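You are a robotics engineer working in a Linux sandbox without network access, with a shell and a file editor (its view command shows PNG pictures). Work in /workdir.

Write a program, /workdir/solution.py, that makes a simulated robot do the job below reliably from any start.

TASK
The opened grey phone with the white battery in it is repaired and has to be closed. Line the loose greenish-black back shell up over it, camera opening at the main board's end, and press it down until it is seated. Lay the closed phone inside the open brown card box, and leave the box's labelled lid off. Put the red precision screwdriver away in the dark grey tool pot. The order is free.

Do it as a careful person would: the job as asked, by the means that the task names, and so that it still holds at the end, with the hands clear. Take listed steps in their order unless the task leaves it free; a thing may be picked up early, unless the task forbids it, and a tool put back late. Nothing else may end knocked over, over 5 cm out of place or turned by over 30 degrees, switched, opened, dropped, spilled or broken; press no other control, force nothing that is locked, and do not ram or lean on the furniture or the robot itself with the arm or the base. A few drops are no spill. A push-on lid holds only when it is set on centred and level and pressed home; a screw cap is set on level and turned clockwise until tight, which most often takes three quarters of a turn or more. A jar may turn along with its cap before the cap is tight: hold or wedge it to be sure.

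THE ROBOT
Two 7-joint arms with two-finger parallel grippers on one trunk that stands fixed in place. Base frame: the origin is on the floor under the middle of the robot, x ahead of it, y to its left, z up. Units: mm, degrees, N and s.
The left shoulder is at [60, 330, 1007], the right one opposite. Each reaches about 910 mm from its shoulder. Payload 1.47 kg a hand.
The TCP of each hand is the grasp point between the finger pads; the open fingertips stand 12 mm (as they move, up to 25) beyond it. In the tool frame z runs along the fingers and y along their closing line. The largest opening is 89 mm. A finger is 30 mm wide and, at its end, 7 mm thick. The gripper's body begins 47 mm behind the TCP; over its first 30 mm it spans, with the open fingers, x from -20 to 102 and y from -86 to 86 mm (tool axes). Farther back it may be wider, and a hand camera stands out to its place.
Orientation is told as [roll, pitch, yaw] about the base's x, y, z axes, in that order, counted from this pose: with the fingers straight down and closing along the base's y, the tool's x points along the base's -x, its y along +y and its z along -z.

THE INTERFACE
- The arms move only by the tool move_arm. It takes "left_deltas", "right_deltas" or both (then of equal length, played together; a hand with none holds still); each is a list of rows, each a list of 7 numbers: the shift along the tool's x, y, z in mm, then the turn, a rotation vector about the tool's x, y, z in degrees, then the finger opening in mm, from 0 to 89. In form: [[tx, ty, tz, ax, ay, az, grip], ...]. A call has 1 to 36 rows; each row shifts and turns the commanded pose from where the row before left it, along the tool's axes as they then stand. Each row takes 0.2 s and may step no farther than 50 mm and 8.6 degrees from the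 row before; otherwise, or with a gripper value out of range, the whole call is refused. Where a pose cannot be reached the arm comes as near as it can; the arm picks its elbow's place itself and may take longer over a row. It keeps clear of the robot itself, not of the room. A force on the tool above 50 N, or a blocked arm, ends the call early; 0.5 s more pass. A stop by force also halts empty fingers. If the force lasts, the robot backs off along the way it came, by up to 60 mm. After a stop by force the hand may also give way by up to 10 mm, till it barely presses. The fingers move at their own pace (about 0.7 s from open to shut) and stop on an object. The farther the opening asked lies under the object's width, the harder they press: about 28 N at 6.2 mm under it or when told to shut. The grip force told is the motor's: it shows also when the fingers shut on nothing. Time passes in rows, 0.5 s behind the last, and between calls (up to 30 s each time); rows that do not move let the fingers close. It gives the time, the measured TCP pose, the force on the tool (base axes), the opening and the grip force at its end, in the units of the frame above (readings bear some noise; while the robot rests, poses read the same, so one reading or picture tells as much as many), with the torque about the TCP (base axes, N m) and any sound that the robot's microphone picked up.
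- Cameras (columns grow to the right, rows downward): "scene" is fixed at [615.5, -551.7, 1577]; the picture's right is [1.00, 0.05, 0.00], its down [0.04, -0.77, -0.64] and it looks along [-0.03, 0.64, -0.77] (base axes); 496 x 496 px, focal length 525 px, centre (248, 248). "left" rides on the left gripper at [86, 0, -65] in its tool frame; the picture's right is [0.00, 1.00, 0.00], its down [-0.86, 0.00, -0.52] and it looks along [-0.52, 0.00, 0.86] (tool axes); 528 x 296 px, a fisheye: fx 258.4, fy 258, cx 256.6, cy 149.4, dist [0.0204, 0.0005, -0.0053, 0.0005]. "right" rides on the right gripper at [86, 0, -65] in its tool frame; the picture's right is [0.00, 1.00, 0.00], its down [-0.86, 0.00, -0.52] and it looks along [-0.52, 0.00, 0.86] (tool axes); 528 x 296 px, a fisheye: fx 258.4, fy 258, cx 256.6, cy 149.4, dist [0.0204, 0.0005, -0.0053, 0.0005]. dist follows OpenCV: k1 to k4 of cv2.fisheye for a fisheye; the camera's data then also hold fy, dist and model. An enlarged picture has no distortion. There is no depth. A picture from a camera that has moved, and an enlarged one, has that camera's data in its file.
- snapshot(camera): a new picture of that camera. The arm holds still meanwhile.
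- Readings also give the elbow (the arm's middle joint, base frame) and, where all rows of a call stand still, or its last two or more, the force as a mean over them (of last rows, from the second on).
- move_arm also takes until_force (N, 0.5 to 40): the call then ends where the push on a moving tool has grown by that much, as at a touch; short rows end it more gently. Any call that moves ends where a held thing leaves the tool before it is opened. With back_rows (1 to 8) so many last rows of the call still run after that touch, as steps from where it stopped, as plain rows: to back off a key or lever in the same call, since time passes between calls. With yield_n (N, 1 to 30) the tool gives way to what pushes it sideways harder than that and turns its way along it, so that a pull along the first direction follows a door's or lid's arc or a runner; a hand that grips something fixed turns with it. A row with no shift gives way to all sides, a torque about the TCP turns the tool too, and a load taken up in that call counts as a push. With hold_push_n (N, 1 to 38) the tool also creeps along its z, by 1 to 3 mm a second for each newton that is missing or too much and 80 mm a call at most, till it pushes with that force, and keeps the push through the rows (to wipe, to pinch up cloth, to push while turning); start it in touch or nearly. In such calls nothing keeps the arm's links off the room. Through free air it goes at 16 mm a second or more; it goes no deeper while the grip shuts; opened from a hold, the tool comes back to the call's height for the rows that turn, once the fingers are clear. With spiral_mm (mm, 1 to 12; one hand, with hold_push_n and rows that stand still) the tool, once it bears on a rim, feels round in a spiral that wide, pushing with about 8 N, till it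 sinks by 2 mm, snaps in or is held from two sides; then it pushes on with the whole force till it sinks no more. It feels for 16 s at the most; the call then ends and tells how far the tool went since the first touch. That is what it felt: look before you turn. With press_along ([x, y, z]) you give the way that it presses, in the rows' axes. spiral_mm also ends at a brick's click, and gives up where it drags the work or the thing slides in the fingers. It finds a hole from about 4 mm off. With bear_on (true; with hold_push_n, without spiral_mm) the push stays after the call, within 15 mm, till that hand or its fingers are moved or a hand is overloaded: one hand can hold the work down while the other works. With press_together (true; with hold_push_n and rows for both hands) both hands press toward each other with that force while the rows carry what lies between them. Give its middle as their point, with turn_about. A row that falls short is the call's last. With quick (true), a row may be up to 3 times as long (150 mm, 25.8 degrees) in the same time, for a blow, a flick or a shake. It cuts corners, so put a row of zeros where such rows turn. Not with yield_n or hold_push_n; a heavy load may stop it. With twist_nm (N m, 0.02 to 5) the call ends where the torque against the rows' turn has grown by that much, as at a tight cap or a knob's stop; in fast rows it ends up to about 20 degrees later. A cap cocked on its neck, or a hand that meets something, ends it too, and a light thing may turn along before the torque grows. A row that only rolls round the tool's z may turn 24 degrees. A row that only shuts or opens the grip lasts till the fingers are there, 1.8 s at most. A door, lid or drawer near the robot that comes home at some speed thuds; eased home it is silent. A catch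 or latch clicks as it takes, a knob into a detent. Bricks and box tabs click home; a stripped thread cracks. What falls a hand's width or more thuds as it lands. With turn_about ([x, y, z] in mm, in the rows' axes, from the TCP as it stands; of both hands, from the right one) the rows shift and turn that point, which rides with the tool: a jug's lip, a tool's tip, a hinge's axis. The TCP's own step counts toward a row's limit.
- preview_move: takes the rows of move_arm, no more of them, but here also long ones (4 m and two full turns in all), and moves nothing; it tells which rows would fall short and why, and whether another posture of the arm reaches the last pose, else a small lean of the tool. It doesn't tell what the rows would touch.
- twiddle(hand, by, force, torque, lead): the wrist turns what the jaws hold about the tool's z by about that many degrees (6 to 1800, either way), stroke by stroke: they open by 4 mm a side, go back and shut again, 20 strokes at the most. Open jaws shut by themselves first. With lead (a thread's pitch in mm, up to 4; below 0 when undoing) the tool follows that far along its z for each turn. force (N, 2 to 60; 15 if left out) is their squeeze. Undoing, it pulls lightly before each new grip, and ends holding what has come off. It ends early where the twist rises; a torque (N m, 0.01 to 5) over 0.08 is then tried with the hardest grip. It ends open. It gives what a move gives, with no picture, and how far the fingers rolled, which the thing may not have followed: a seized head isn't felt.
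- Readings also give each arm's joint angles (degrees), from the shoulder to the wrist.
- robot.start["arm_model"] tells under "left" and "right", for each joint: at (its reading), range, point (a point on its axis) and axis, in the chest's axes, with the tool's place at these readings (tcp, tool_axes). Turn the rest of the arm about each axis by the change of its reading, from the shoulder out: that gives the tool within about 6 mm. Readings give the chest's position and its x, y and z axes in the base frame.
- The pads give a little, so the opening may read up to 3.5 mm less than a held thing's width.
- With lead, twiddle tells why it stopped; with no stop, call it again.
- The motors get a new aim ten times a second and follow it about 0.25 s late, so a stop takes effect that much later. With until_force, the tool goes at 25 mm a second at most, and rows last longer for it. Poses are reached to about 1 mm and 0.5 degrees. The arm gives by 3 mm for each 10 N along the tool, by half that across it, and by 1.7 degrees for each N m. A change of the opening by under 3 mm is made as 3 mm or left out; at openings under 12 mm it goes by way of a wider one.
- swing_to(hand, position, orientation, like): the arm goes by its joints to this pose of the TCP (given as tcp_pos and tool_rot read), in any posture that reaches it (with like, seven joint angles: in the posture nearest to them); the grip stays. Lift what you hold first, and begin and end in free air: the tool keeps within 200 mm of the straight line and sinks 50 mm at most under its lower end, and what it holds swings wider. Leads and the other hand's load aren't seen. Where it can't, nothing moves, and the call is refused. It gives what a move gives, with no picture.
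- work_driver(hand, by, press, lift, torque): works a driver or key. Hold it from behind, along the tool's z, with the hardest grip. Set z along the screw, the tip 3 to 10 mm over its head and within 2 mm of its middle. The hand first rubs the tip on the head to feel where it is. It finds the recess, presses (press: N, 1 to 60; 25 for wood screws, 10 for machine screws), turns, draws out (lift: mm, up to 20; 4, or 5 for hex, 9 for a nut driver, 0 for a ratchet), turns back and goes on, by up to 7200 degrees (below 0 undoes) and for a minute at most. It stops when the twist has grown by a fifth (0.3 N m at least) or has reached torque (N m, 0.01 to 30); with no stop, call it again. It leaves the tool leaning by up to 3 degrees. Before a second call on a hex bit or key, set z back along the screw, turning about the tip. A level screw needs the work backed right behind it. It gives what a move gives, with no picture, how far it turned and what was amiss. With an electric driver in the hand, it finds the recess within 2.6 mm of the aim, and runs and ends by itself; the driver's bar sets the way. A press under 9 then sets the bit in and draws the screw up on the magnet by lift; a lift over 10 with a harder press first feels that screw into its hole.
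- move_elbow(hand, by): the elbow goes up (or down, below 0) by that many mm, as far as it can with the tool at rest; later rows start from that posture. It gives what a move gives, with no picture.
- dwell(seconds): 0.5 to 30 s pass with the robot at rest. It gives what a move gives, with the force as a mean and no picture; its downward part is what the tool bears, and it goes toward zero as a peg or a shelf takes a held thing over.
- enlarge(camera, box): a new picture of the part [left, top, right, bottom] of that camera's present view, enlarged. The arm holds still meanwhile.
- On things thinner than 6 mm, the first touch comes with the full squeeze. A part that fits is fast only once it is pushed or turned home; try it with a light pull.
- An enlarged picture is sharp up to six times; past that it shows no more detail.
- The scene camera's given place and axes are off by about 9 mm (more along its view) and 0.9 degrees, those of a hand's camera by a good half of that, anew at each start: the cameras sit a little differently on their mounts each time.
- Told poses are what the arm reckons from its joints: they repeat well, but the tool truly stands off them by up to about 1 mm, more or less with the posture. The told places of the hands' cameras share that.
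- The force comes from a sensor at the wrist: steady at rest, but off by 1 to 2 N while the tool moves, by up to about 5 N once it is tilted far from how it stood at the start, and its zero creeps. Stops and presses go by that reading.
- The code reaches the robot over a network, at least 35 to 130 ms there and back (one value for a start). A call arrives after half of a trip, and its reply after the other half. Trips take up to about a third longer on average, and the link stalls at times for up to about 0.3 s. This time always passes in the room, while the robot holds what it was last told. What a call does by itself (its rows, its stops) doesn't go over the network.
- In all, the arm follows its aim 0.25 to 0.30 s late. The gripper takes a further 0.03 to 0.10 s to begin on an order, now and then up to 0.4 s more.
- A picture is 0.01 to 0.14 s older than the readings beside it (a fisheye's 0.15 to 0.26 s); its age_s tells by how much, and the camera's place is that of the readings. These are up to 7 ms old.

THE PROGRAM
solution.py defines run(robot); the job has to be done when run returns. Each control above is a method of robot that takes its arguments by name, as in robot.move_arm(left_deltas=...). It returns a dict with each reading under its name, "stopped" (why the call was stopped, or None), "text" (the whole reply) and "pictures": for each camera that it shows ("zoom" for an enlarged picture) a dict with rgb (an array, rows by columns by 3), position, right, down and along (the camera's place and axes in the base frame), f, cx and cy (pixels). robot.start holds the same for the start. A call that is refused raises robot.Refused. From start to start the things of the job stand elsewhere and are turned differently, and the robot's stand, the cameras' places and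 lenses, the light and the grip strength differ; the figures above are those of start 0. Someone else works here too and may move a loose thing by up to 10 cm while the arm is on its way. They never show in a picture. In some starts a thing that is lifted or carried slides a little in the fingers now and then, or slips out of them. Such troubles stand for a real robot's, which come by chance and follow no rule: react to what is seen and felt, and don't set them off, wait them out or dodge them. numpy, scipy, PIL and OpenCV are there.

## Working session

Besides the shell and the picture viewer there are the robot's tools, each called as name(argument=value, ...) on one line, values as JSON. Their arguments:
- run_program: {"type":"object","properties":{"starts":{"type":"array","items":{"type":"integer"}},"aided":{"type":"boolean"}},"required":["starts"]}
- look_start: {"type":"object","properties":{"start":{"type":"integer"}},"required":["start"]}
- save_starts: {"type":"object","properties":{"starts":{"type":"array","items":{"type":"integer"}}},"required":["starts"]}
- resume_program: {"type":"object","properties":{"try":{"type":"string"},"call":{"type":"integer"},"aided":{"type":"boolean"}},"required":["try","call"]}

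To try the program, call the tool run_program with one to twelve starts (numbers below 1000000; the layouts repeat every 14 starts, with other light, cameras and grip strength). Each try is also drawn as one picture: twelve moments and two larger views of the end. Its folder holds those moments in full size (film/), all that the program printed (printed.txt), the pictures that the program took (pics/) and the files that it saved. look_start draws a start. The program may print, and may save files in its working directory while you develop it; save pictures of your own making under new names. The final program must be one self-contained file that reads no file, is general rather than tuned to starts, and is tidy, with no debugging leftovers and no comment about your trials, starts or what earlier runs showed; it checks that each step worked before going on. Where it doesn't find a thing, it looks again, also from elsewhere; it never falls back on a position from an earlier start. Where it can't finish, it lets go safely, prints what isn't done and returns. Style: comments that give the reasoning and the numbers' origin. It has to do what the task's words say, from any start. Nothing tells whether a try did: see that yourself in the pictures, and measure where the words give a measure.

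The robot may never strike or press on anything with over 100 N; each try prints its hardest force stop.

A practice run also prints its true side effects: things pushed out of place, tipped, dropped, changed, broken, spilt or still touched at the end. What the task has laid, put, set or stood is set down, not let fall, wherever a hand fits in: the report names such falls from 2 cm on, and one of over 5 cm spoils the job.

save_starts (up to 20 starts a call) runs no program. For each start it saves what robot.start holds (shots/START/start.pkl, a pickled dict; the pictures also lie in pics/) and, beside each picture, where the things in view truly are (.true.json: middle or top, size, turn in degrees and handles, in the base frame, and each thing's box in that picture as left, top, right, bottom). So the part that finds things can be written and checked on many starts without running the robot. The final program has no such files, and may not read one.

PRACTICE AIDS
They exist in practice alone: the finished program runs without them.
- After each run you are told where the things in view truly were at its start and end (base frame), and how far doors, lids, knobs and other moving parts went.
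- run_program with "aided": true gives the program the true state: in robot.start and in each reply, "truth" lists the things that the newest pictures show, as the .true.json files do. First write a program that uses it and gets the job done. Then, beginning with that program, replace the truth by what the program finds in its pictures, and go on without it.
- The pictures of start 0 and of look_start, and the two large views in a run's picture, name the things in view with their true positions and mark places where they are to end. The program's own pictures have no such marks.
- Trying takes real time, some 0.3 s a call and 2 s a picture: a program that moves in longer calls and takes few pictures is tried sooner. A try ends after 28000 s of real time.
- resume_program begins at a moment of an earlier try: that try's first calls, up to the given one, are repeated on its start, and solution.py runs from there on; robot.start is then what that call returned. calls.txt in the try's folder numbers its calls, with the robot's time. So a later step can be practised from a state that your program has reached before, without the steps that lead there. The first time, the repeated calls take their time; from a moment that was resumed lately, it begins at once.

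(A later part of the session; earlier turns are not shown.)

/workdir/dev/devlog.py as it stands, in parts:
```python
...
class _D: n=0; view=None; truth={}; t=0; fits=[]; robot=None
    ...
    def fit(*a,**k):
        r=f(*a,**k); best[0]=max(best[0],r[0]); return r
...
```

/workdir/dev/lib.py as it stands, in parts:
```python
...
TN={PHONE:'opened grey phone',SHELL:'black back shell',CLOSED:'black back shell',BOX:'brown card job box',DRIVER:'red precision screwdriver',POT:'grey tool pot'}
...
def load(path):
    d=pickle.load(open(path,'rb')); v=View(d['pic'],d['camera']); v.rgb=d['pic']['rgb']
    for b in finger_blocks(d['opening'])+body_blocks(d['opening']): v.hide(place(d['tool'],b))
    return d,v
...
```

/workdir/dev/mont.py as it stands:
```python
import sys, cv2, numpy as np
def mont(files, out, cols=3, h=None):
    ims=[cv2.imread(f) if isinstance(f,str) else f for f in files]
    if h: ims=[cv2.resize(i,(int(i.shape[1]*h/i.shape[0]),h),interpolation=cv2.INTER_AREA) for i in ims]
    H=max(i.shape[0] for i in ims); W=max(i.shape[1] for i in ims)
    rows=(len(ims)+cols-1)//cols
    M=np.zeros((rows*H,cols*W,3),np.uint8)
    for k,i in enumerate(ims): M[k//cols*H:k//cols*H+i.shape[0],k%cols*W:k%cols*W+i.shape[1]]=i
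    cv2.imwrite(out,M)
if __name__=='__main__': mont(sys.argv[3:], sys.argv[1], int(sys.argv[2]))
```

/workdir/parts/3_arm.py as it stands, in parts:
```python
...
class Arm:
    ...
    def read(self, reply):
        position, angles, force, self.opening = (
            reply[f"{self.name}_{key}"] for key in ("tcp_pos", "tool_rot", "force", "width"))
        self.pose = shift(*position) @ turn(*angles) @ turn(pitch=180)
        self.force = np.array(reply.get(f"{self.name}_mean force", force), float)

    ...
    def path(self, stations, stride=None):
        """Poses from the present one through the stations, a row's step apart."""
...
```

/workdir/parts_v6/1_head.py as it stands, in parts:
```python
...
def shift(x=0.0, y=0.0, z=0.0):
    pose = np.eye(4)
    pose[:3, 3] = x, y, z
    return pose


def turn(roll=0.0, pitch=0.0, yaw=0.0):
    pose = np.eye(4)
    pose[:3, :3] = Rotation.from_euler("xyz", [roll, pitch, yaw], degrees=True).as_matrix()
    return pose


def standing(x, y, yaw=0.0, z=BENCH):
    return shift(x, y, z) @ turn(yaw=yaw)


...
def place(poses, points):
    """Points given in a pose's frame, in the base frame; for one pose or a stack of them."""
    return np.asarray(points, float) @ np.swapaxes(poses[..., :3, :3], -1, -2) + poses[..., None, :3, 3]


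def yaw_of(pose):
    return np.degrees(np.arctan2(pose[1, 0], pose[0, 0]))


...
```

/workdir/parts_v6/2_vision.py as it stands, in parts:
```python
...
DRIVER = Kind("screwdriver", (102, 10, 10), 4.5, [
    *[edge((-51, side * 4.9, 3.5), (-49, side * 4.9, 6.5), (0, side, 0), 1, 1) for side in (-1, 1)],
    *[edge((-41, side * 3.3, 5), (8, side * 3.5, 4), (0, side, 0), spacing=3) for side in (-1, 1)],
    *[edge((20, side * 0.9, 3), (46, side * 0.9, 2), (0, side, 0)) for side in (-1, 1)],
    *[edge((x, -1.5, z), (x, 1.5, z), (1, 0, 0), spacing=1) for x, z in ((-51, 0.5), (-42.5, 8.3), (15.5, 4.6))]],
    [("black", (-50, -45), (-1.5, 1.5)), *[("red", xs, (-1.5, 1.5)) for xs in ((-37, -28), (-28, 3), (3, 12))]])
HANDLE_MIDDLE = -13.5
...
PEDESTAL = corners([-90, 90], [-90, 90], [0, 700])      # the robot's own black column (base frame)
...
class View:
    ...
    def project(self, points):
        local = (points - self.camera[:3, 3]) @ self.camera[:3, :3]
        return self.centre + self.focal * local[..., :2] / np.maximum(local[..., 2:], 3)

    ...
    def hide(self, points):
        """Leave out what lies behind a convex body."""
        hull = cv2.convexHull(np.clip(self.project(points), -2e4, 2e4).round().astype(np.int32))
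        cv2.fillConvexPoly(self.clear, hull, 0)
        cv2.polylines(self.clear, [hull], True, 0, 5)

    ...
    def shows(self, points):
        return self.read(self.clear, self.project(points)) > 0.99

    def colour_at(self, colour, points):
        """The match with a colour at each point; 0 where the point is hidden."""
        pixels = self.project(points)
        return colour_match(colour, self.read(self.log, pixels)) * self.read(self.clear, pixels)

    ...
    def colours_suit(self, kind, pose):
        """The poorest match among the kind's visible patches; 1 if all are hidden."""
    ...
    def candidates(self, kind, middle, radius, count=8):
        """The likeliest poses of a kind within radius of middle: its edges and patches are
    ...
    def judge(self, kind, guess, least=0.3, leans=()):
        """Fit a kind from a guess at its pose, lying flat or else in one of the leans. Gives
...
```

run_program(starts=[85,86,87,93,98,75,81,77,92,94], aided=true)

```text
start 85: the program ran to its end; ended at 632 s after 246 calls; force stops 0; side effects: none; picture: runs/029_start85/film.png
truly, at the start (base frame, mm): opened grey phone middle [815.0, -29.0, 753.0], turned -90.0 degrees; brown card job box top [671.0, 194.0, 752.0], turned 76.0 degrees; red precision screwdriver middle [644.0, -71.0, 754.0], turned 0.0 degrees; grey tool pot middle [845.0, 226.0, 790.0], turned -53.0 degrees
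truly, at the end (base frame, mm): opened grey phone middle [670.0, 196.0, 757.0], turned -14.0 degrees; brown card job box top [670.0, 193.0, 752.0], turned 76.0 degrees; red precision screwdriver middle [911.0, 118.0, 754.0], turned 74.0 degrees; grey tool pot middle [845.0, 226.0, 790.0], turned -53.0 degrees; brown card job box lid middle [630.0, 500.0, 758.0], turned -90.0 degrees; blue bottle cap middle [838.0, 379.0, 1061.0], turned -50.0 degrees
truly, parts that move: grey phone power key slides from 0 (shut) to 1 (open) mm: -0 at the start, -0 to -0 on the way, -0 at the end; black phone power key slides from 0 (shut) to 1 (open) mm: -0 at the start, -0 to -0 on the way, -0 at the end; clear swing hood turns from 0 (shut) to 72 (open) degrees: -0 at the start, -0 to -0 on the way, -0 at the end
let go for practice. x1 can't find the screwdriver. x4 no hand can get at the screwdriver. x5 Not done, or not seen to be done: put the screwdriver in the x1 | 70 pics 1309 s real

start 86: the program ran to its end; ended at 314 s after 153 calls; force stops 0; side effects: none; picture: runs/029_start86/film.png
truly, at the start (base frame, mm): opened grey phone middle [815.0, -79.0, 753.0], turned -90.0 degrees; brown card job box top [534.0, -79.0, 752.0], turned -81.0 degrees; red precision screwdriver middle [644.0, -121.0, 754.0], turned 0.0 degrees; grey tool pot middle [853.0, 157.0, 790.0], turned -126.0 degrees; brown card job box middle [534.0, -79.0, 767.0], turned -81.0 degrees; black back shell middle [690.0, -220.0, 754.0], turned -90.0 degrees
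truly, at the end (base frame, mm): opened grey phone middle [534.0, -76.0, 757.0], turned 8.0 degrees; brown card job box top [535.0, -79.0, 752.0], turned -80.0 degrees; red precision screwdriver middle [857.0, 160.0, 796.0], turned -40.0 degrees; grey tool pot middle [855.0, 156.0, 790.0], turned -126.0 degrees; brown card job box lid middle [630.0, 450.0, 758.0], turned -90.0 degrees; blue bottle cap middle [838.0, 329.0, 1061.0], turned -50.0 degrees
truly, parts that move: grey phone power key slides from 0 (shut) to 1 (open) mm: -0 at the start, -0 to -0 on the way, -0 at the end; black phone power key slides from 0 (shut) to 1 (open) mm: -0 at the start, -0 to -0 on the way, -0 at the end; clear swing hood turns from 0 (shut) to 72 (open) degrees: -0 at the start, -0 to -0 on the way, -0 at the end; watch bracelet end turns from 0 (shut) to 100 (open) degrees: -0 at the start, -0 to -0 on the way, -0 at the end
let go for practice. x1 | 37 pics 679 s real

start 87: the program ran to its end; ended at 432 s after 206 calls; force stops 0; side effects: none; picture: runs/029_start87/film.png
truly, at the start (base frame, mm): opened grey phone middle [765.0, -79.0, 753.0], turned -90.0 degrees; brown card job box top [609.0, 73.0, 752.0], turned -136.0 degrees; red precision screwdriver middle [594.0, -121.0, 754.0], turned 0.0 degrees; grey tool pot middle [869.0, 178.0, 790.0], turned 83.0 degrees; brown card job box middle [609.0, 73.0, 767.0], turned -136.0 degrees; blue bottle cap middle [788.0, 329.0, 1061.0], turned -50.0 degrees; large water bottle middle [788.0, 329.0, 907.0], turned -50.0 degrees
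truly, at the end (base frame, mm): opened grey phone middle [608.0, 71.0, 757.0], turned -45.0 degrees; brown card job box top [609.0, 72.0, 752.0], turned -136.0 degrees; red precision screwdriver middle [865.0, 170.0, 796.0], turned 166.0 degrees; grey tool pot middle [869.0, 178.0, 790.0], turned 83.0 degrees; brown card job box lid middle [580.0, 450.0, 758.0], turned -90.0 degrees; blue bottle cap middle [788.0, 329.0, 1061.0], turned -50.0 degrees; large water bottle middle [788.0, 329.0, 907.0], turned -50.0 degrees
truly, parts that move: grey phone power key slides from 0 (shut) to 1 (open) mm: -0 at the start, -0 to -0 on the way, -0 at the end; black phone power key slides from 0 (shut) to 1 (open) mm: -0 at the start, -0 to -0 on the way, -0 at the end; watch bracelet end turns from 0 (shut) to 100 (open) degrees: -0 at the start, -0 to -0 on the way, -0 at the end; clear swing hood turns from 0 (shut) to 72 (open) degrees: -0 at the start, -0 to -0 on the way, -0 at the end
let go for practice. x1 the fingers shut to 1.9 mm, not on the screwdriver. x1 | 45 pics 905 s real

start 93: the program ran to its end; ended at 654 s after 260 calls; force stops 0; side effects: none; picture: runs/029_start93/film.png
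truly, at the start (base frame, mm): opened grey phone middle [815.0, -79.0, 753.0], turned -90.0 degrees; brown card job box top [685.0, 171.0, 752.0], turned 78.0 degrees; red precision screwdriver middle [644.0, -121.0, 754.0], turned 0.0 degrees; grey tool pot middle [918.0, 175.0, 790.0], turned -92.0 degrees; brown card job box middle [685.0, 171.0, 767.0], turned 78.0 degrees; blue bottle cap middle [838.0, 329.0, 1061.0], turned -50.0 degrees; brown card job box lid middle [630.0, 450.0, 758.0], turned -90.0 degrees
truly, at the end (base frame, mm): brown card job box top [686.0, 170.0, 752.0], turned 79.0 degrees; red precision screwdriver middle [796.0, 95.0, 754.0], turned -155.0 degrees; grey tool pot middle [920.0, 175.0, 790.0], turned -92.0 degrees; brown card job box lid middle [630.0, 450.0, 758.0], turned -90.0 degrees; blue bottle cap middle [838.0, 329.0, 1061.0], turned -50.0 degrees
truly, parts that move: grey phone power key slides from 0 (shut) to 1 (open) mm: -0 at the start, -0 to -0 on the way, -0 at the end; black phone power key slides from 0 (shut) to 1 (open) mm: -0 at the start, -0 to -0 on the way, -0 at the end; clear swing hood turns from 0 (shut) to 72 (open) degrees: -0 at the start, -0 to -0 on the way, -0 at the end; watch bracelet end turns from 0 (shut) to 100 (open) degrees: -0 at the start, -0 to -0 on the way, -0 at the end
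let go for practice. x1 the screwdriver has left the fingers. x1 can't find the screwdriver. x2 the left arm fell short. x6 Not done, or not seen to be done: put the screwdriver in the x1 | 70 pics 1333 s real

start 98: the program ran to its end; ended at 405 s after 192 calls; force stops 0; side effects: none; picture: runs/029_start98/film.png
truly, at the start (base frame, mm): opened grey phone middle [765.0, -129.0, 753.0], turned -90.0 degrees; brown card job box top [511.0, 153.0, 752.0], turned 84.0 degrees; red precision screwdriver middle [594.0, -171.0, 754.0], turned 0.0 degrees; grey tool pot middle [874.0, 151.0, 790.0], turned 39.0 degrees; brown card job box middle [511.0, 153.0, 767.0], turned 84.0 degrees
truly, at the end (base frame, mm): opened grey phone middle [511.0, 156.0, 757.0], turned -6.0 degrees; brown card job box top [511.0, 153.0, 752.0], turned 84.0 degrees; red precision screwdriver middle [875.0, 146.0, 796.0], turned 84.0 degrees; grey tool pot middle [874.0, 151.0, 790.0], turned 39.0 degrees; brown card job box lid middle [580.0, 400.0, 758.0], turned -90.0 degrees; blue bottle cap middle [788.0, 279.0, 1061.0], turned -50.0 degrees; black main board middle [517.0, 206.0, 759.0], turned -6.0 degrees
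truly, parts that move: grey phone power key slides from 0 (shut) to 1 (open) mm: -0 at the start, -0 to -0 on the way, -0 at the end; black phone power key slides from 0 (shut) to 1 (open) mm: -0 at the start, -0 to -0 on the way, -0 at the end; clear swing hood turns from 0 (shut) to 72 (open) degrees: -0 at the start, -0 to -0 on the way, -0 at the end
the closed phone has left the fingers. x1 let go for practice. x1 the screwdriver has left the fingers. x1 | 50 pics 844 s real

start 75: the program ran to its end; ended at 295 s after 144 calls; force stops 0; side effects: none; picture: runs/029_start75/film.png
truly, at the start (base frame, mm): opened grey phone middle [765.0, -79.0, 753.0], turned -90.0 degrees; brown card job box top [565.0, 93.0, 752.0], turned -61.0 degrees; red precision screwdriver middle [594.0, -121.0, 754.0], turned 0.0 degrees; grey tool pot middle [753.0, 131.0, 790.0], turned 176.0 degrees; black back shell middle [640.0, -220.0, 754.0], turned -90.0 degrees; brown card job box middle [565.0, 93.0, 767.0], turned -61.0 degrees; loudspeaker module middle [701.0, -99.0, 755.0], turned -90.0 degrees; white phone battery middle [751.0, -79.0, 755.0], turned -90.0 degrees
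truly, at the end (base frame, mm): opened grey phone middle [566.0, 91.0, 757.0], turned 29.0 degrees; brown card job box top [566.0, 93.0, 752.0], turned -61.0 degrees; red precision screwdriver middle [758.0, 125.0, 796.0], turned 121.0 degrees; grey tool pot middle [754.0, 132.0, 790.0], turned 176.0 degrees; brown card job box lid middle [580.0, 450.0, 758.0], turned -90.0 degrees; large water bottle middle [788.0, 329.0, 907.0], turned -50.0 degrees
truly, parts that move: grey phone power key slides from 0 (shut) to 1 (open) mm: -0 at the start, -0 to -0 on the way, -0 at the end; black phone power key slides from 0 (shut) to 1 (open) mm: -0 at the start, -0 to -0 on the way, -0 at the end
let go for practice. x1 | 36 pics 640 s real

start 81: the program ran to its end; ended at 377 s after 173 calls; force stops 0; side effects: none; picture: runs/029_start81/film.png
truly, at the start (base frame, mm): opened grey phone middle [765.0, -129.0, 753.0], turned -90.0 degrees; brown card job box top [619.0, 100.0, 752.0], turned 89.0 degrees; red precision screwdriver middle [594.0, -171.0, 754.0], turned 0.0 degrees; grey tool pot middle [804.0, 170.0, 790.0], turned 4.0 degrees; black back shell middle [640.0, -270.0, 754.0], turned -90.0 degrees; loudspeaker module middle [701.0, -149.0, 755.0], turned -90.0 degrees
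truly, at the end (base frame, mm): opened grey phone middle [620.0, 103.0, 757.0], turned -2.0 degrees; brown card job box top [620.0, 99.0, 752.0], turned 90.0 degrees; red precision screwdriver middle [800.0, 171.0, 796.0], turned -94.0 degrees; grey tool pot middle [804.0, 169.0, 790.0], turned 4.0 degrees; brown card job box lid middle [580.0, 400.0, 758.0], turned -90.0 degrees; blue bottle cap middle [788.0, 279.0, 1061.0], turned -50.0 degrees
truly, parts that move: grey phone power key slides from 0 (shut) to 1 (open) mm: -0 at the start, -0 to -0 on the way, -0 at the end; black phone power key slides from 0 (shut) to 1 (open) mm: -0 at the start, -0 to -0 on the way, -0 at the end; clear swing hood turns from 0 (shut) to 72 (open) degrees: -0 at the start, -0 to -0 on the way, -0 at the end; watch bracelet end turns from 0 (shut) to 100 (open) degrees: -0 at the start, -0 to -0 on the way, -0 at the end
let go for practice. x1 the screwdriver doesn't show in the pot. x1 | 49 pics 820 s real

start 77: the program ran to its end; ended at 478 s after 214 calls; force stops 0; side effects: none; picture: runs/029_start77/film.png
truly, at the start (base frame, mm): opened grey phone middle [765.0, -129.0, 753.0], turned -90.0 degrees; brown card job box top [555.0, 185.0, 752.0], turned -96.0 degrees; red precision screwdriver middle [594.0, -171.0, 754.0], turned 0.0 degrees; grey tool pot middle [822.0, 124.0, 790.0], turned 20.0 degrees; black back shell middle [640.0, -270.0, 754.0], turned -90.0 degrees; brown card job box middle [555.0, 185.0, 767.0], turned -96.0 degrees; loudspeaker module middle [701.0, -149.0, 755.0], turned -90.0 degrees; blue bottle cap middle [788.0, 279.0, 1061.0], turned -50.0 degrees
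truly, at the end (base frame, mm): opened grey phone middle [556.0, 187.0, 757.0], turned -6.0 degrees; brown card job box top [555.0, 184.0, 752.0], turned -96.0 degrees; red precision screwdriver middle [827.0, 126.0, 796.0], turned -42.0 degrees; grey tool pot middle [824.0, 126.0, 790.0], turned 20.0 degrees; brown card job box lid middle [580.0, 400.0, 758.0], turned -90.0 degrees; blue bottle cap middle [788.0, 279.0, 1061.0], turned -50.0 degrees; black main board middle [560.0, 237.0, 759.0], turned -6.0 degrees
truly, parts that move: grey phone power key slides from 0 (shut) to 1 (open) mm: -0 at the start, -0 to -0 on the way, -0 at the end; black phone power key slides from 0 (shut) to 1 (open) mm: -0 at the start, -0 to -0 on the way, -0 at the end; clear swing hood turns from 0 (shut) to 72 (open) degrees: -0 at the start, -0 to -0 on the way, -0 at the end
let go for practice. x1 the screwdriver has left the fingers. x4 | 57 pics 1030 s real

start 92: the program ran to its end; ended at 342 s after 166 calls; force stops 0; side effects: none; picture: runs/029_start92/film.png
truly, at the start (base frame, mm): opened grey phone middle [765.0, -79.0, 753.0], turned -90.0 degrees; brown card job box top [548.0, 266.0, 752.0], turned 1.0 degrees; red precision screwdriver middle [594.0, -121.0, 754.0], turned 0.0 degrees; grey tool pot middle [905.0, 324.0, 790.0], turned -13.0 degrees; black back shell middle [640.0, -220.0, 754.0], turned -90.0 degrees; brown card job box middle [548.0, 266.0, 767.0], turned 1.0 degrees; loudspeaker module middle [701.0, -99.0, 755.0], turned -90.0 degrees
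truly, at the end (base frame, mm): opened grey phone middle [550.0, 267.0, 757.0], turned -88.0 degrees; brown card job box top [547.0, 268.0, 752.0], turned 1.0 degrees; red precision screwdriver middle [908.0, 322.0, 796.0], turned 102.0 degrees; grey tool pot middle [906.0, 323.0, 790.0], turned -12.0 degrees; brown card job box lid middle [580.0, 450.0, 758.0], turned -90.0 degrees; blue bottle cap middle [788.0, 329.0, 1061.0], turned -50.0 degrees; white phone battery middle [536.0, 266.0, 759.0], turned -88.0 degrees; black back shell middle [550.0, 267.0, 759.0], turned -88.0 degrees; brown card job box middle [547.0, 268.0, 767.0], turned 1.0 degrees; black main board middle [600.0, 269.0, 759.0], turned -88.0 degrees; large water bottle middle [788.0, 329.0, 907.0], turned -50.0 degrees
truly, parts that move: grey phone power key slides from 0 (shut) to 1 (open) mm: -0 at the start, -0 to -0 on the way, -0 at the end; black phone power key slides from 0 (shut) to 1 (open) mm: -0 at the start, -0 to -0 on the way, -0 at the end; watch bracelet end turns from 0 (shut) to 100 (open) degrees: -0 at the start, -0 to -0 on the way, -0 at the end; clear swing hood turns from 0 (shut) to 72 (open) degrees: -0 at the start, -0 to -0 on the way, -0 at the end
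let go for practice. x1 | 45 pics 743 s real

start 94: the program ran to its end; ended at 342 s after 155 calls; force stops 0; side effects: none; picture: runs/029_start94/film.png
truly, at the start (base frame, mm): opened grey phone middle [765.0, -79.0, 753.0], turned -90.0 degrees; brown card job box top [635.0, 72.0, 752.0], turned 41.0 degrees; red precision screwdriver middle [594.0, -121.0, 754.0], turned 0.0 degrees; grey tool pot middle [903.0, 297.0, 790.0], turned 76.0 degrees; blue bottle cap middle [788.0, 329.0, 1061.0], turned -50.0 degrees; brown card job box middle [635.0, 72.0, 767.0], turned 41.0 degrees; black back shell middle [640.0, -220.0, 754.0], turned -90.0 degrees; large water bottle middle [788.0, 329.0, 907.0], turned -50.0 degrees
truly, at the end (base frame, mm): opened grey phone middle [637.0, 74.0, 757.0], turned -48.0 degrees; brown card job box top [634.0, 72.0, 752.0], turned 41.0 degrees; red precision screwdriver middle [905.0, 306.0, 796.0], turned -108.0 degrees; grey tool pot middle [903.0, 296.0, 790.0], turned 75.0 degrees; brown card job box lid middle [580.0, 450.0, 758.0], turned -90.0 degrees; blue bottle cap middle [788.0, 329.0, 1061.0], turned -50.0 degrees; large water bottle middle [788.0, 329.0, 907.0], turned -50.0 degrees
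truly, parts that move: grey phone power key slides from 0 (shut) to 1 (open) mm: -0 at the start, -0 to -0 on the way, -0 at the end; black phone power key slides from 0 (shut) to 1 (open) mm: -0 at the start, -0 to -0 on the way, -0 at the end; watch bracelet end turns from 0 (shut) to 100 (open) degrees: -0 at the start, -0 to -0 on the way, -0 at the end; clear swing hood turns from 0 (shut) to 72 (open) degrees: -0 at the start, -0 to -0 on the way, -0 at the end
let go for practice. x1 | 37 pics 742 s real
```

```bash
cd /workdir; for s in 93; do echo == $s; grep -v " judge " runs/029_start$s/log.txt | sed -n '/DROPPED/,$p' | cut -c1-150 | grep -v "travel r\|PICK" | awk '/find screw/ && $5<0.5 {next} /find pot/ {next} {print}' | head -100; done
```

```text
== 93
237 DROPPED at [816. 193. 948.]
Trouble (put the screwdriver in the pot): let go for practice.
238  #115 travel l [ 420.  440. 1110.   -0.   15.   -0.] n 13 m 15 top 1110 
242  #116 travel l [ 560.  160. 1100.   -0.   31.    0.] n 8 m 15 top 1108 
244  v27 find screwdriver 0.65 c0.33 (838.1 128.7 750.0 y121.9 t0)  T[836, 133, 754] y40.0 t88 z[745.0, 763.0]
244  #118 travel l [ 420.  440. 1110.   -0.   15.   -0.] n 8 m 15 top 1110 
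255  v28 find screwdriver 0.69 c0.43 (832.4 134.8 750.0 y127.4 t0)  T[836, 133, 754] y40.0 t88 z[745.0, 763.0]
255 GRASP tilt 42 heading 180 x 14 room 11
265  #122 travel l [820. 151. 823.  -0.  42. -53.] n 15 m 11 top 1089 
277   #127 touch off [ 0.2  0.2  0.9  0.1 -0.  -0.2] z 779.3 stopped
278  v30 fit screwdriver 0.80 (837.3 132.5 749.4 y124.5 t0)  T[836, 133, 754] y40.0 t88 z[745.0, 763.0]
280   #130 grip 6.8 tips z 750.9 Fz 0.6
282 picked True
282  #131 travel l [ 672. -102.  804.   -0.   42.  -86.] n 12 m 15 top 804 overbox 0
284   #132 l at [763.5  47.7 804.2   0.1  41.9 -67.7] F [0.  0.2 0. ] w 0.0 STOP stopped in row 5 (left hand): the held thing left the tool; the comma
Trouble (put the screwdriver in the pot): the screwdriver has left the fingers.
285  #133 travel l [ 420.  440. 1110.   -0.   15.   -0.] n 15 m 15 top 1110 
289  #134 travel l [ 560.  160. 1100.   -0.   31.    0.] n 8 m 15 top 1109 
292  #136 travel l [ 420.  440. 1110.   -0.   15.   -0.] n 8 m 15 top 1110 
311  #140 travel l [ 640.   40. 1100.   -0.   31.    0.] n 12 m 15 top 1109 
315  #142 travel l [ 420.  440. 1110.   -0.   15.   -0.] n 12 m 15 top 1110 
336  #146 travel l [ 500.  300. 1100.   -0.   31.    0.] n 5 m 15 top 1108 
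338  #148 travel l [ 420.  440. 1110.   -0.   15.   -0.] n 5 m 15 top 1110 
357  #152 travel l [818. 192. 949.   0.  59. -12.] n 13 m 15 top 1098 
361    joints [  5.  39.   9.  97.  10. -15. -14.]
361  #154 travel l [801. 114. 949.   0.  59. -12.] n 3 m 15 top 949 
362    joints [ 25.  40.  -6.  95.  19. -14. -11.]
362   red False
Trouble (put the screwdriver in the pot): can't find the screwdriver.
364  #157 travel l [ 420.  440. 1110.   -0.   15.   -0.] n 14 m 15 top 1110 
368  #158 travel l [ 560.  160. 1100.   -0.   31.    0.] n 8 m 15 top 1109 
370  #160 travel l [ 420.  440. 1110.   -0.   15.   -0.] n 8 m 15 top 1110 
389  #164 travel l [ 640.   40. 1100.   -0.   31.    0.] n 12 m 15 top 1109 
393  #166 travel l [ 420.  440. 1110.   -0.   15.   -0.] n 12 m 15 top 1110 
414  #170 travel l [ 500.  300. 1100.   -0.   31.    0.] n 5 m 15 top 1109 
416  #172 travel l [ 420.  440. 1110.   -0.   15.   -0.] n 5 m 15 top 1110 
435  #176 travel l [818. 192. 949.   0.  59. -12.] n 13 m 15 top 1098 
439    joints [  16.   41.    3.   78.  106.   -6. -104.]
439  #178 travel l [801. 114. 949.   0.  59. -12.] n 2 m 15 top 949 
440    joints [  24.   44.    2.   74.  108.  -12. -103.]
440   red False
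Trouble (put the screwdriver in the pot): can't find the screwdriver.
442  #181 travel l [ 420.  440. 1110.   -0.   15.   -0.] n 14 m 15 top 1110 
446    joints [ -95.   34.  113.   97.  144.  -82. -162.]
446  #182 travel l [ 560.  160. 1100.   -0.   31.    0.] n 8 m 15 top 1108 
448    joints [ -19.   29.   72.   78.  128.  -72. -127.]
448  #184 travel l [ 420.  440. 1110.   -0.   15.   -0.] n 8 m 15 top 1110 
456    joints [ -94.   35.  113.   97.  143.  -82. -162.]
467  #188 travel l [ 640.   40. 1100.   -0.   31.    0.] n 12 m 15 top 1108 
471    joints [  16.   52.   64.   27.  111.  -91. -141.]
471  #189 travel l [818. 192. 949.   0.  59. -12.] n 7 m 15 top 1079 
474    joints [ -12.   51.   49.   78.   78.  -27. -104.]
474  #191 travel l [801. 114. 949.   0.  59. -12.] n 3 m 15 top 949 
476    joints [ -3.  54.  50.  75.  73. -34. -99.]
476   red False
Trouble (put the screwdriver in the pot): the left arm fell short.
477  #194 travel l [ 420.  440. 1110.   -0.   15.   -0.] n 14 m 15 top 1110 
481    joints [ -92.   37.  114.   97.  141.  -84. -160.]
481  #195 travel l [ 560.  160. 1100.   -0.   31.    0.] n 8 m 15 top 1109 
484    joints [ -20.   31.   74.   78.  126.  -74. -126.]
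484  #197 travel l [ 420.  440. 1110.   -0.   15.   -0.] n 8 m 15 top 1110 
491    joints [ -94.   36.  113.   97.  142.  -83. -161.]
502  #201 travel l [ 640.   40. 1100.   -0.   31.    0.] n 12 m 15 top 1108 
505    joints [  18.   53.   66.   25.  108.  -92. -142.]
505  #202 travel l [818. 192. 949.   0.  59. -12.] n 7 m 15 top 1080 
509    joints [ -13.   52.   51.   78.   76.  -28. -104.]
509  #204 travel l [801. 114. 949.   0.  59. -12.] n 3 m 15 top 949 
510    joints [  -4.   55.   52.   74.   73.  -35. -100.]
510   red False
Trouble (put the screwdriver in the pot): the left arm fell short.
512  #207 travel l [ 420.  440. 1110.   -0.   15.   -0.] n 14 m 15 top 1110 
516    joints [ -91.   38.  114.   97.  139.  -85. -158.]
516  #208 travel l [ 560.  160. 1100.   -0.   31.    0.] n 8 m 15 top 1109 
518    joints [ -20.   31.   75.   78.  126.  -74. -126.]
518  #210 travel l [ 420.  440. 1110.   -0.   15.   -0.] n 8 m 15 top 1110 
526    joints [ -93.   36.  114.   97.  142.  -84. -160.]
536  #214 travel l [ 640.   40. 1100.   -0.   31.    0.] n 12 m 15 top 1109 
539    joints [  17.   52.   63.   27.  111.  -91. -141.]
539  #215 travel l [818. 192. 949.   0.  59. -12.] n 7 m 15 top 1080 
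542    joints [ -13.   52.   50.   78.   76.  -27. -103.]
542  #217 travel l [801. 114. 949.   0.  59. -12.] n 3 m 15 top 949 
544    joints [ -3.  54.  50.  74.  74. -34. -99.]
544   red False
Trouble (put the screwdriver in the pot): the left arm fell short.
545  #220 travel l [ 420.  440. 1110.   -0.   15.   -0.] n 14 m 15 top 1110 
549    joints [ -92.   37.  114.   96.  141.  -84. -160.]
549  #221 travel l [ 560.  160. 1100.   -0.   31.    0.] n 8 m 15 top 1110 
552    joints [ -20.   30.   74.   79.  126.  -73. -126.]
552  #223 travel l [ 420.  440. 1110.   -0.   15.   -0.] n 8 m 15 top 1110 
560    joints [ -94.   35.  113.   97.  143.  -83. -161.]
571  #227 travel l [ 640.   40. 1100.   -0.   31.    0.] n 12 m 15 top 1109 
574    joints [  18.   53.   65.   23.  109.  -92. -143.]
574  #228 travel l [818. 192. 949.   0.  59. -12.] n 7 m 15 top 1080 
578    joints [ -14.   53.   53.   77.   76.  -29. -106.]
578  #230 travel l [801. 114. 949.   0.  59. -12.] n 3 m 15 top 949 
579    joints [  -5.   56.   54.   74.   71.  -37. -100.]
579   red False
Trouble (put the screwdriver in the pot): the left arm fell short.
581  #233 travel l [ 420.  440. 1110.   -0.   15.   -0.] n 14 m 15 top 1110 
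585    joints [ -90.   39.  114.   97.  139.  -86. -157.]
```

```bash
cd /workdir; for s in 87 81; do echo == $s; grep -v " judge " runs/029_start$s/log.txt | sed -n '/DROPPED/,$p' | cut -c1-150 | grep -v "travel . \[ 420\|joints\|travel . \[ 560\|PICK" | awk '/find screw/ && $5<0.6 {next} /find pot/ {next} {print}' | head -34; done
```

```text
== 87
226 DROPPED at [752. 155. 948.]
Trouble (put the screwdriver in the pot): let go for practice.
233  v27 find screwdriver 0.74 c0.70 (822.1 149.2 749.9 y171.7 t0)  T[824, 149, 754] y-107.0 t88 z[745.0, 762.0]
243  v28 find screwdriver 0.88 c0.77 (817.0 145.3 749.9 y167.1 t0)  T[824, 149, 754] y-107.0 t88 z[745.0, 762.0]
243 GRASP tilt 53 heading 180 x 14 room 6
252  #120 travel l [792. 151. 822.  -0.  53. -13.] n 14 m 13 top 1089 
256  v30 find screwdriver 0.76 c0.62 (824.6 149.3 750.1 y172.0 t0)  T[824, 149, 754] y-107.0 t88 z[745.0, 762.0]
265   #127 touch off [-0.1  0.  -0.1 -0.1  0.1  0.3] z 776.8 stopped
266  v32 fit screwdriver 0.67 (824.6 149.3 748.4 y169.2 t0)  T[824, 149, 754] y-107.0 t88 z[745.0, 762.0]
268   #130 grip 1.9 tips z 750.8 Fz 0.8
Trouble (put the screwdriver in the pot): the fingers shut to 1.9 mm, not on the screwdriver.
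279  v33 find screwdriver 0.72 c0.69 (823.8 149.3 750.0 y168.2 t0)  T[825, 149, 754] y-106.0 t88 z[745.0, 762.0]
287  v34 find screwdriver 0.89 c0.74 (818.8 145.5 749.8 y167.8 t0)  T[825, 149, 754] y-106.0 t88 z[745.0, 762.0]
287 GRASP tilt 31 heading 180 x 42 room 15
292  #139 travel l [783. 157. 822.  -0.  31. -11.] n 14 m 15 top 1088 
304   #144 touch off [ 0.2 -0.3  0.1  0.2  0.1 -0.2] z 779.0 stopped
305  v36 fit screwdriver 0.79 (825.0 149.3 748.0 y168.2 t0)  T[825, 149, 754] y-106.0 t88 z[745.0, 762.0]
312   #151 grip 1.2 tips z 750.5 Fz 0.0
319 GRASP tilt 31 heading 180 x 4 room 12
319  #154 travel l [791. 156. 822.  -0.  31. -11.] n 1 m 15 top 822 
328   #159 touch off [ 0.5  0.5  0.1 -0.1  0.   0. ] z 779.0 stopped
329  v38 fit screwdriver 0.74 (794.7 154.2 748.7 y169.4 t0)  T[794, 153, 754] y-107.0 t88 z[745.0, 762.0]
331   #162 grip 6.8 tips z 750.3 Fz 0.3
333 picked True
333  #163 travel l [ 623. -117.  804.   -0.   31.  -86.] n 17 m -1 top 834 overbox 0
342   #166 touch off [-0.1  0.1 -0.1 -0.1 -0.   0.4] z 779.1 stopped
345 GRASP tilt 5 heading 0 x -25 room 15
350  #169 travel r [ 625. -134.  821.   -0.    5.   94.] n 13 m 15 top 1089 
361   #174 touch off [ 0.6 -0.3  0.1  0.1 -0.1  0.1] z 776.0 stopped
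362  v40 fit screwdriver 0.76 (623.2 -120.9 749.9 y92.4 t0)  T[623, -121, 754] y179.0 t88 z[745.0, 762.0]
364   #177 grip 6.8 tips z 750.3 Fz 1.1
366 picked True
366  #178 travel r [ 641. -124.  801.   -0.    5.   14.] n 10 m 15 top 801 overbox 0
373   #181 touch off [-0.6 -0.9  0.3  0.2 -0.2 -0.4] z 776.5 stopped
== 81
188 DROPPED at [729.  13. 942.]
Trouble (put the screwdriver in the pot): let go for practice.
196  v25 find screwdriver 0.65 c0.38 (709.0 25.5 749.9 y16.7 t0)  T[710, 32, 771] y-91.0 t67 z[744.0, 797.0]
207 GRASP tilt 31 heading 0 x 3 room 6
207  #103 travel r [712.  26. 824.  -0.  31.  17.] n 10 m 15 top 1071 
216 picked False
216 GRASP tilt 31 heading 0 x 3 room 2
216  #107 travel r [695.  29. 824.  -0.  31.   8.] n 2 m 15 top 824 
219  v31 find screwdriver 0.69 c0.84 (698.9 29.9 749.7 y8.5 t0)  T[710, 32, 771] y-91.0 t67 z[744.0, 797.0]
228   #114 touch off [-0.5 -0.   0.8  0.2  0.  -0.2] z 779.7 stopped
229  v33 fit screwdriver 0.47 (698.5 30.1 750.5 y9.6 t0)  T[710, 32, 771] y-91.0 t67 z[744.0, 797.0]
231   #117 grip 6.7 tips z 750.8 Fz 0.9
233 picked True
233  #118 travel r [ 623. -168.  804.   -0.   31.   94.] n 11 m -1 top 805 overbox 2
240   #121 touch off [ 0.4  0.1  0.3 -0.2 -0.1  0.1] z 779.5 stopped
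244 GRASP tilt 20 heading 180 x -24 room 15
244  #123 travel r [ 627. -218.  823.   -0.  -20.  -86.] n 29 m 15 top 824 
251  v35 find screwdriver 0.90 c0.56 (615.1 -151.2 749.8 y82.7 t0)  T[614, -152, 754] y-6.0 t88 z[745.0, 762.0]
251 picked False
251 GRASP tilt 20 heading 180 x -24 room 15
251  #127 travel r [ 609. -197.  822.   -0.  -20.  -97.] n 2 m 15 top 823 
260   #132 touch off [ 0.4  0.2  0.7 -0.1  0.1 -0. ] z 779.1 stopped
262  v38 fit screwdriver 0.66 (614.9 -151.8 749.2 y83.3 t0)  T[614, -152, 754] y-6.0 t88 z[745.0, 762.0]
264   #135 grip 10.1 tips z 750.8 Fz 0.7
265 picked True
265  #136 travel r [720.  86. 943. -11.  72.  58.] n 39 m 15 top 943 overbox 0
276   swing 2
276  #140 travel r [781. 158. 944.  10.  70.  11.] n 9 m 13 top 944 overbox 0
288   #143 touch off [ 0.6 -0.4  0.9  0.8  0.6 -0.4] z 850.1 stopped
292  #145 travel r [723.  87. 945. -11.  72.  58.] n 9 m 15 top 945 
295  #147 travel r [664. 140. 940. -11.  72.  58.] n 3 m 15 top 943 
297   red False
Trouble (put the screwdriver in the pot): the screwdriver doesn't show in the pot.
324  #157 travel l [ 640.   40. 1100.   -0.   31.   -0.] n 12 m 15 top 1110 
```

```bash
cd /workdir; grep "find screw" runs/029_start93/log.txt | sed -n '5,22p' | cut -c1-130; python3 - <<'E'
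import cv2,sys,pickle,numpy as np
sys.path.insert(0,'/workdir/dev')
from lib import *
from mont import mont
T=[]
for n in range(31,37):
    d,v=load('/workdir/runs/029_start93/v%02d.pkl'%n); u=v.project(np.array([796,95,754.])).astype(int)
    im=cv2.copyMakeBorder(v.rgb[...,::-1],60,60,60,60,0)[u[1]:u[1]+120,u[0]:u[0]+120]; T.append(cv2.resize(im,None,fx=3.5,fy=3.5,interpolation=cv2.INTER_CUBIC))
    print(n,u,['%.2f c%.2f'%(s,v.colours_suit(DRIVER,p)) for s,p in (v.judge(DRIVER,standing(796,95,y),0.9) for y in (-61,119))],[(p[:2,3].round().tolist(),round(yaw_of(p))) for p in v.candidates(DRIVER,d['tool'][:2,3]+[120,0],340)][:3])
mont(T,'/tmp/m.png',3)
E
```

```text
160  v21 find screwdriver 0.84 c0.53 (643.2 -124.9 750.0 y95.3 t0)  T[644, -121, 754] y0.0 t88 z[745.0, 762.0]
167  v22 find screwdriver 0.82 c0.83 (641.0 -119.0 749.9 y94.2 t0)  T[644, -121, 754] y0.0 t88 z[745.0, 762.0]
244  v27 find screwdriver 0.65 c0.33 (838.1 128.7 750.0 y121.9 t0)  T[836, 133, 754] y40.0 t88 z[745.0, 763.0]
255  v28 find screwdriver 0.69 c0.43 (832.4 134.8 750.0 y127.4 t0)  T[836, 133, 754] y40.0 t88 z[745.0, 763.0]
292  v31 find screwdriver 0.21 c0.18 (797.6 89.4 750.0 y120.2 t0)  T[796, 95, 754] y-155.0 t88 z[745.0, 762.0]
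303  v32 find screwdriver 0.05 c0.08 (791.6 97.3 749.9 y119.5 t0)  T[796, 95, 754] y-155.0 t88 z[745.0, 762.0]
315  v33 find screwdriver 0.01 c0.00 (796.0 91.3 749.9 y120.1 t0)  T[796, 95, 754] y-155.0 t88 z[745.0, 762.0]
327  v34 find screwdriver 0.01 c0.01 (792.8 97.1 749.9 y119.0 t0)  T[796, 95, 754] y-155.0 t88 z[745.0, 762.0]
338  v35 find screwdriver 0.43 c0.26 (797.0 90.0 749.8 y120.6 t0)  T[796, 95, 754] y-155.0 t88 z[745.0, 762.0]
348  v36 find screwdriver 0.01 c0.00 (823.6 -611.8 750.0 y-174.3 t0)  T[796, 95, 754] y-155.0 t88 z[745.0, 762.0]
370  v39 find screwdriver 0.17 c0.17 (796.8 89.5 750.0 y120.2 t0)  T[796, 95, 754] y-155.0 t88 z[745.0, 762.0]
381  v40 find screwdriver 0.05 c0.09 (791.2 97.4 749.9 y119.6 t0)  T[796, 95, 754] y-155.0 t88 z[745.0, 762.0]
393  v41 find screwdriver 0.01 c0.02 (811.0 66.6 750.0 y-60.6 t0)  T[796, 95, 754] y-155.0 t88 z[745.0, 762.0]
405  v42 find screwdriver 0.01 c0.01 (792.4 97.5 749.9 y119.6 t0)  T[796, 95, 754] y-155.0 t88 z[745.0, 762.0]
416  v43 find screwdriver 0.36 c0.23 (796.7 89.3 749.8 y120.6 t0)  T[796, 95, 754] y-155.0 t88 z[745.0, 762.0]
426  v44 find screwdriver 0.01 c0.00 (899.5 -500.9 750.0 y-179.2 t0)  T[796, 95, 754] y-155.0 t88 z[745.0, 762.0]
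448  v47 find screwdriver 0.15 c0.16 (795.9 90.1 750.0 y120.0 t0)  T[796, 95, 754] y-155.0 t88 z[745.0, 762.0]
459  v48 find screwdriver 0.05 c0.08 (791.2 97.9 749.9 y119.4 t0)  T[796, 95, 754] y-155.0 t88 z[745.0, 762.0]
31 [303 203] ['0.01 c0.00', '0.03 c0.08'] [([798.0, 90.0], 120), ([706.0, 270.0], 172), ([769.0, 499.0], -88)]
32 [107 204] ['0.01 c0.01', '0.05 c0.11'] [([791.0, 98.0], 120), ([761.0, 64.0], -88), ([986.0, -322.0], 180)]
33 [229 253] ['0.01 c0.01', '0.01 c0.00'] [([796.0, 92.0], 120), ([1066.0, 68.0], 180), ([484.0, 3.0], -84)]
34 [181 252] ['0.01 c0.00', '0.01 c0.01'] [([792.0, 98.0], 120), ([939.0, -311.0], 176), ([636.0, 175.0], -104)]
35 [389 165] ['0.01 c0.00', '0.15 c0.16'] [([798.0, 89.0], 120), ([765.0, 388.0], -92), ([765.0, 460.0], -92)]
36 [ 20 166] ['0.01 c0.00', '0.82 c0.53'] [([727.0, -639.0], 92), ([824.0, -612.0], -176), ([760.0, -6.0], -88)]
```

View /tmp/m.png

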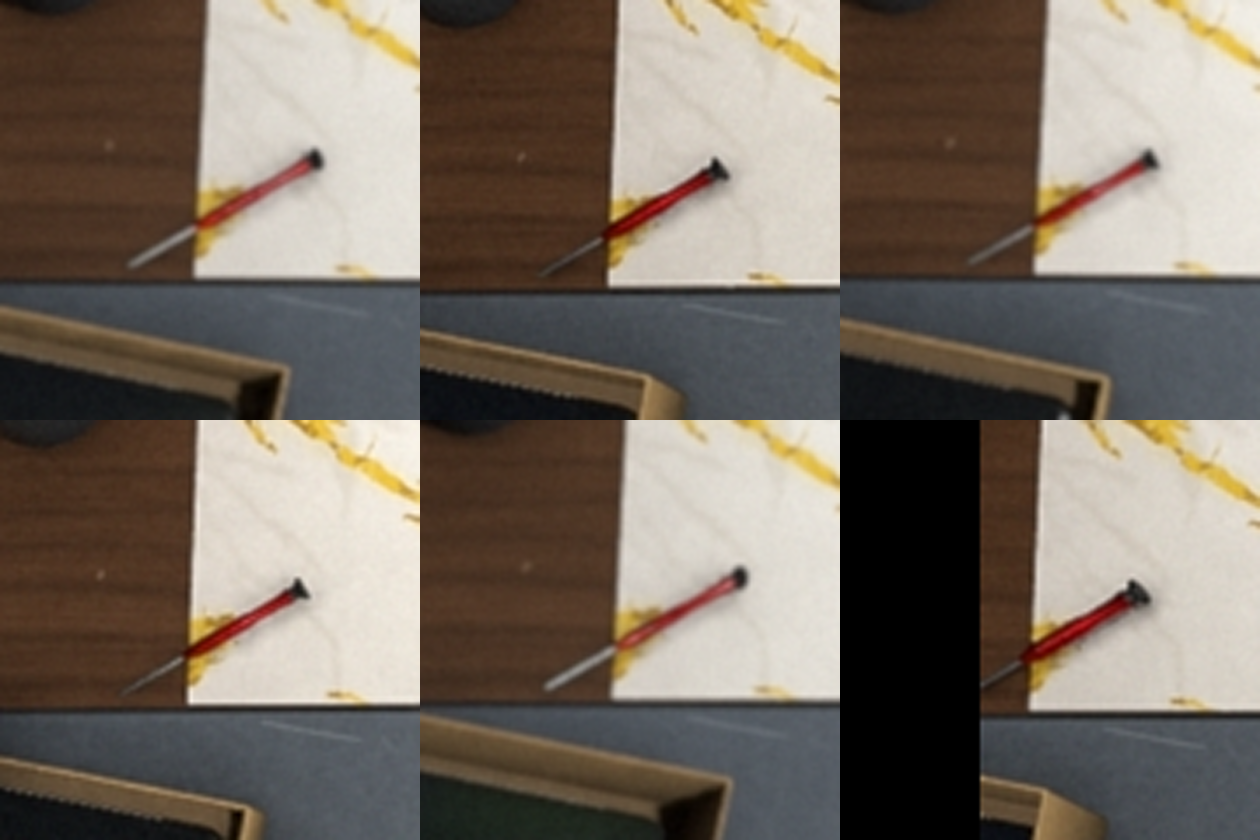

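```bash
cd /workdir/dev; cat > t10.py <<'E'
# per-patch colour matches of the driver at its true place, over all logged survey views
from lib import *
import os
from multiprocessing import Pool
def one(f):
    d,v=load(f); t=d['truth'].get(TN[DRIVER])
    if t is None or d['load'] or t['centre'][2]>756 or d['tool'][2,3]<1050 or v.focal>400: return None
    g=standing(*t['centre'][:2],t['yaw']+94)
    if not v.shows(place(g,DRIVER.hull)).all(): return None
    c=v.candidates(DRIVER,g[:2,3],20,1)[0]
    fits=[v.fit(DRIVER.edges,c,(5,5,2,0,0,4),4,.9)]; fits.append(v.fit(DRIVER.edges,fits[0][1]@shift(HANDLE_MIDDLE)@turn(yaw=180)@shift(-HANDLE_MIDDLE),(5,5,2,0,0,4),3,.9))
    s,p=max(fits,key=first)
    return f,s,p,[v.colour_at(c,place(p,P)).mean() for c,P in DRIVER.patches],[v.read(v.log,v.project(place(p,P))).mean(0) for c,P in DRIVER.patches],v.judge(DRIVER,c,.9)[0]
if __name__=='__main__':
    F=[f for r in ('022','024','027','028','029') for f in sorted(glob.glob(f'../runs/{r}_*/v*.pkl'))]
    with Pool(2) as P: R=[r for r in P.map(one,F,20) if r]
    pickle.dump(R,open('/tmp/R.pkl','wb')); np.set_printoptions(precision=2)
    S=np.array([r[5] for r in R]); print(len(R),(S<.6).sum(),np.percentile([r[3] for r in R],[1,5,25,50],axis=0))
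    seen=set()
    for f,s,p,m,c,j in R:
        key=(f[8:-8],tuple((p[:2,3]/20).round()),)
        if j<.6 and (key,int(j*5)) not in seen: seen.add((key,int(j*5))); print(f[8:],p[:2,3].round(),'%.2f %.2f'%(s,j),np.array(m),c[np.argmin(m)])
E
time OMP_NUM_THREADS=1 python3 t10.py
```

```text
601 80 [[0.01 0.05 0.08 0.  ]
 [0.4  0.19 0.36 0.12]
 [0.58 0.82 0.87 0.7 ]
 [0.77 0.94 0.94 0.85]]
022_start44/v28.pkl [ 640. -103.] 0.56 0.01 [0.61 0.   0.   0.  ] [4.66 4.65 4.68]
022_start50/v26.pkl [ 602. -116.] 0.63 0.55 [0.99 0.8  0.9  0.36] [4.28 3.75 3.84]
027_start92/v29.pkl [881.  39.] 0.90 0.03 [0.06 0.4  0.5  0.44] [4.55 4.37 3.77]
027_start92/v30.pkl [878.  39.] 0.83 0.31 [0.22 0.93 0.99 0.91] [4.25 4.05 3.65]
028_start79/v29.pkl [953. 132.] 0.53 0.01 [0.85 0.43 0.07 0.  ] [4.45 4.48 4.55]
028_start79/v31.pkl [920. 132.] 0.55 0.01 [0.85 0.   0.17 0.04] [4.46 4.47 4.5 ]
028_start81/v03.pkl [ 595. -178.] 0.93 0.43 [0.24 0.79 0.77 0.99] [4.7  4.6  4.59]
028_start87/v37.pkl [860. 105.] 0.70 0.46 [0.29 0.83 0.95 0.95] [3.77 3.41 3.22]
029_start77/v28.pkl [785.   9.] 0.78 0.45 [0.92 0.5  0.64 0.27] [4.61 4.1  4.02]
029_start81/v03.pkl [ 595. -177.] 0.91 0.21 [0.18 0.78 0.75 0.99] [4.75 4.65 4.64]
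029_start85/v29.pkl [906. 118.] 0.83 0.11 [0.48 0.17 0.26 0.14] [4.99 4.3  3.85]
029_start85/v30.pkl [914. 118.] 0.76 0.39 [0.48 0.97 0.71 0.25] [5.1  4.13 3.63]
029_start85/v31.pkl [942. 110.] 0.80 0.02 [0.01 0.04 0.34 0.39] [5.09 4.74 4.57]
029_start85/v32.pkl [946. 112.] 0.80 0.01 [0.   0.07 0.82 0.64] [5.12 4.66 4.44]
029_start85/v38.pkl [914. 119.] 0.77 0.43 [0.46 0.97 0.72 0.26] [5.14 4.13 3.63]
029_start85/v53.pkl [914. 116.] 0.72 0.02 [0.03 0.4  0.27 0.04] [5.12 5.09 5.08]
029_start92/v31.pkl [759. -50.] 0.82 0.23 [0.39 0.2  0.42 0.39] [5.3  4.8  4.78]
029_start93/v31.pkl [798.  90.] 0.87 0.20 [0.68 0.18 0.41 0.18] [5.14 4.65 4.64]
029_start93/v32.pkl [792.  97.] 0.84 0.05 [0.91 0.97 0.69 0.08] [4.57 3.36 2.78]
029_start93/v35.pkl [797.  90.] 0.82 0.43 [0.48 0.41 0.6  0.26] [5.11 4.48 4.16]
029_start93/v43.pkl [797.  89.] 0.85 0.35 [0.55 0.42 0.61 0.23] [5.03 4.43 4.11]
029_start94/v28.pkl [763.  40.] 0.75 0.13 [0.8  0.16 0.54 0.28] [4.75 4.28 4.19]
029_start94/v29.pkl [757.  40.] 0.72 0.57 [0.68 0.33 0.66 0.33] [4.79 4.27 4.19]
029_start98/v33.pkl [727.   4.] 0.78 0.23 [0.71 0.2  0.58 0.61] [5.02 4.51 4.53]
029_start98/v39.pkl [722.   7.] 0.79 0.17 [0.66 0.17 0.49 0.85] [5.   4.51 4.53]
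real	1m34.884s
user	3m0.229s
sys	0m4.325s
```

```bash
cd /workdir/dev; cat > /tmp/t13.py <<'E'
import sys; sys.path.insert(0,'/workdir/dev')
from lib import *
from multiprocessing import Pool
R=[r for r in pickle.load(open('/tmp/R.pkl','rb')) if r[5]<.6]
def one(r):
    d,v=load(r[0]); v.hide(PEDESTAL); C=v.candidates(DRIVER,d['tool'][:2,3]+[120,0],340); t=np.array(d['truth'][TN[DRIVER]]['centre'][:2])
    near=lambda p:np.linalg.norm(p[:2,3]-t)<40
    J=[v.judge(DRIVER,c,.9) for c in C]
    return r[0][8:],next((i for i,c in enumerate(C) if near(c)),-1),bool(near(max(J,key=first)[1]))
if __name__=='__main__':
    with Pool(2) as P: O=P.map(one,R)
    print(collections.Counter(o[1:] for o in O)); print([o for o in O if o[1]!=0])
E
OMP_NUM_THREADS=1 python3 /tmp/t13.py
```

```text
Counter({(0, True): 54, (-1, False): 17, (6, True): 3, (7, True): 2, (1, True): 2, (5, True): 1, (2, True): 1})
[('022_start44/v28.pkl', -1, False), ('022_start44/v29.pkl', -1, False), ('027_start92/v29.pkl', -1, False), ('027_start92/v31.pkl', -1, False), ('028_start79/v29.pkl', -1, False), ('028_start79/v31.pkl', -1, False), ('028_start79/v33.pkl', -1, False), ('028_start79/v35.pkl', -1, False), ('028_start79/v37.pkl', -1, False), ('028_start79/v39.pkl', -1, False), ('028_start79/v41.pkl', -1, False), ('028_start79/v43.pkl', -1, False), ('028_start79/v45.pkl', -1, False), ('029_start85/v29.pkl', -1, False), ('029_start85/v33.pkl', -1, False), ('029_start85/v37.pkl', 7, True), ('029_start85/v41.pkl', 1, True), ('029_start85/v45.pkl', -1, False), ('029_start85/v49.pkl', 6, True), ('029_start85/v53.pkl', 7, True), ('029_start85/v61.pkl', 6, True), ('029_start85/v63.pkl', -1, False), ('029_start85/v65.pkl', 5, True), ('029_start85/v67.pkl', 1, True), ('029_start85/v69.pkl', 6, True), ('029_start92/v31.pkl',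 2, True)]
```

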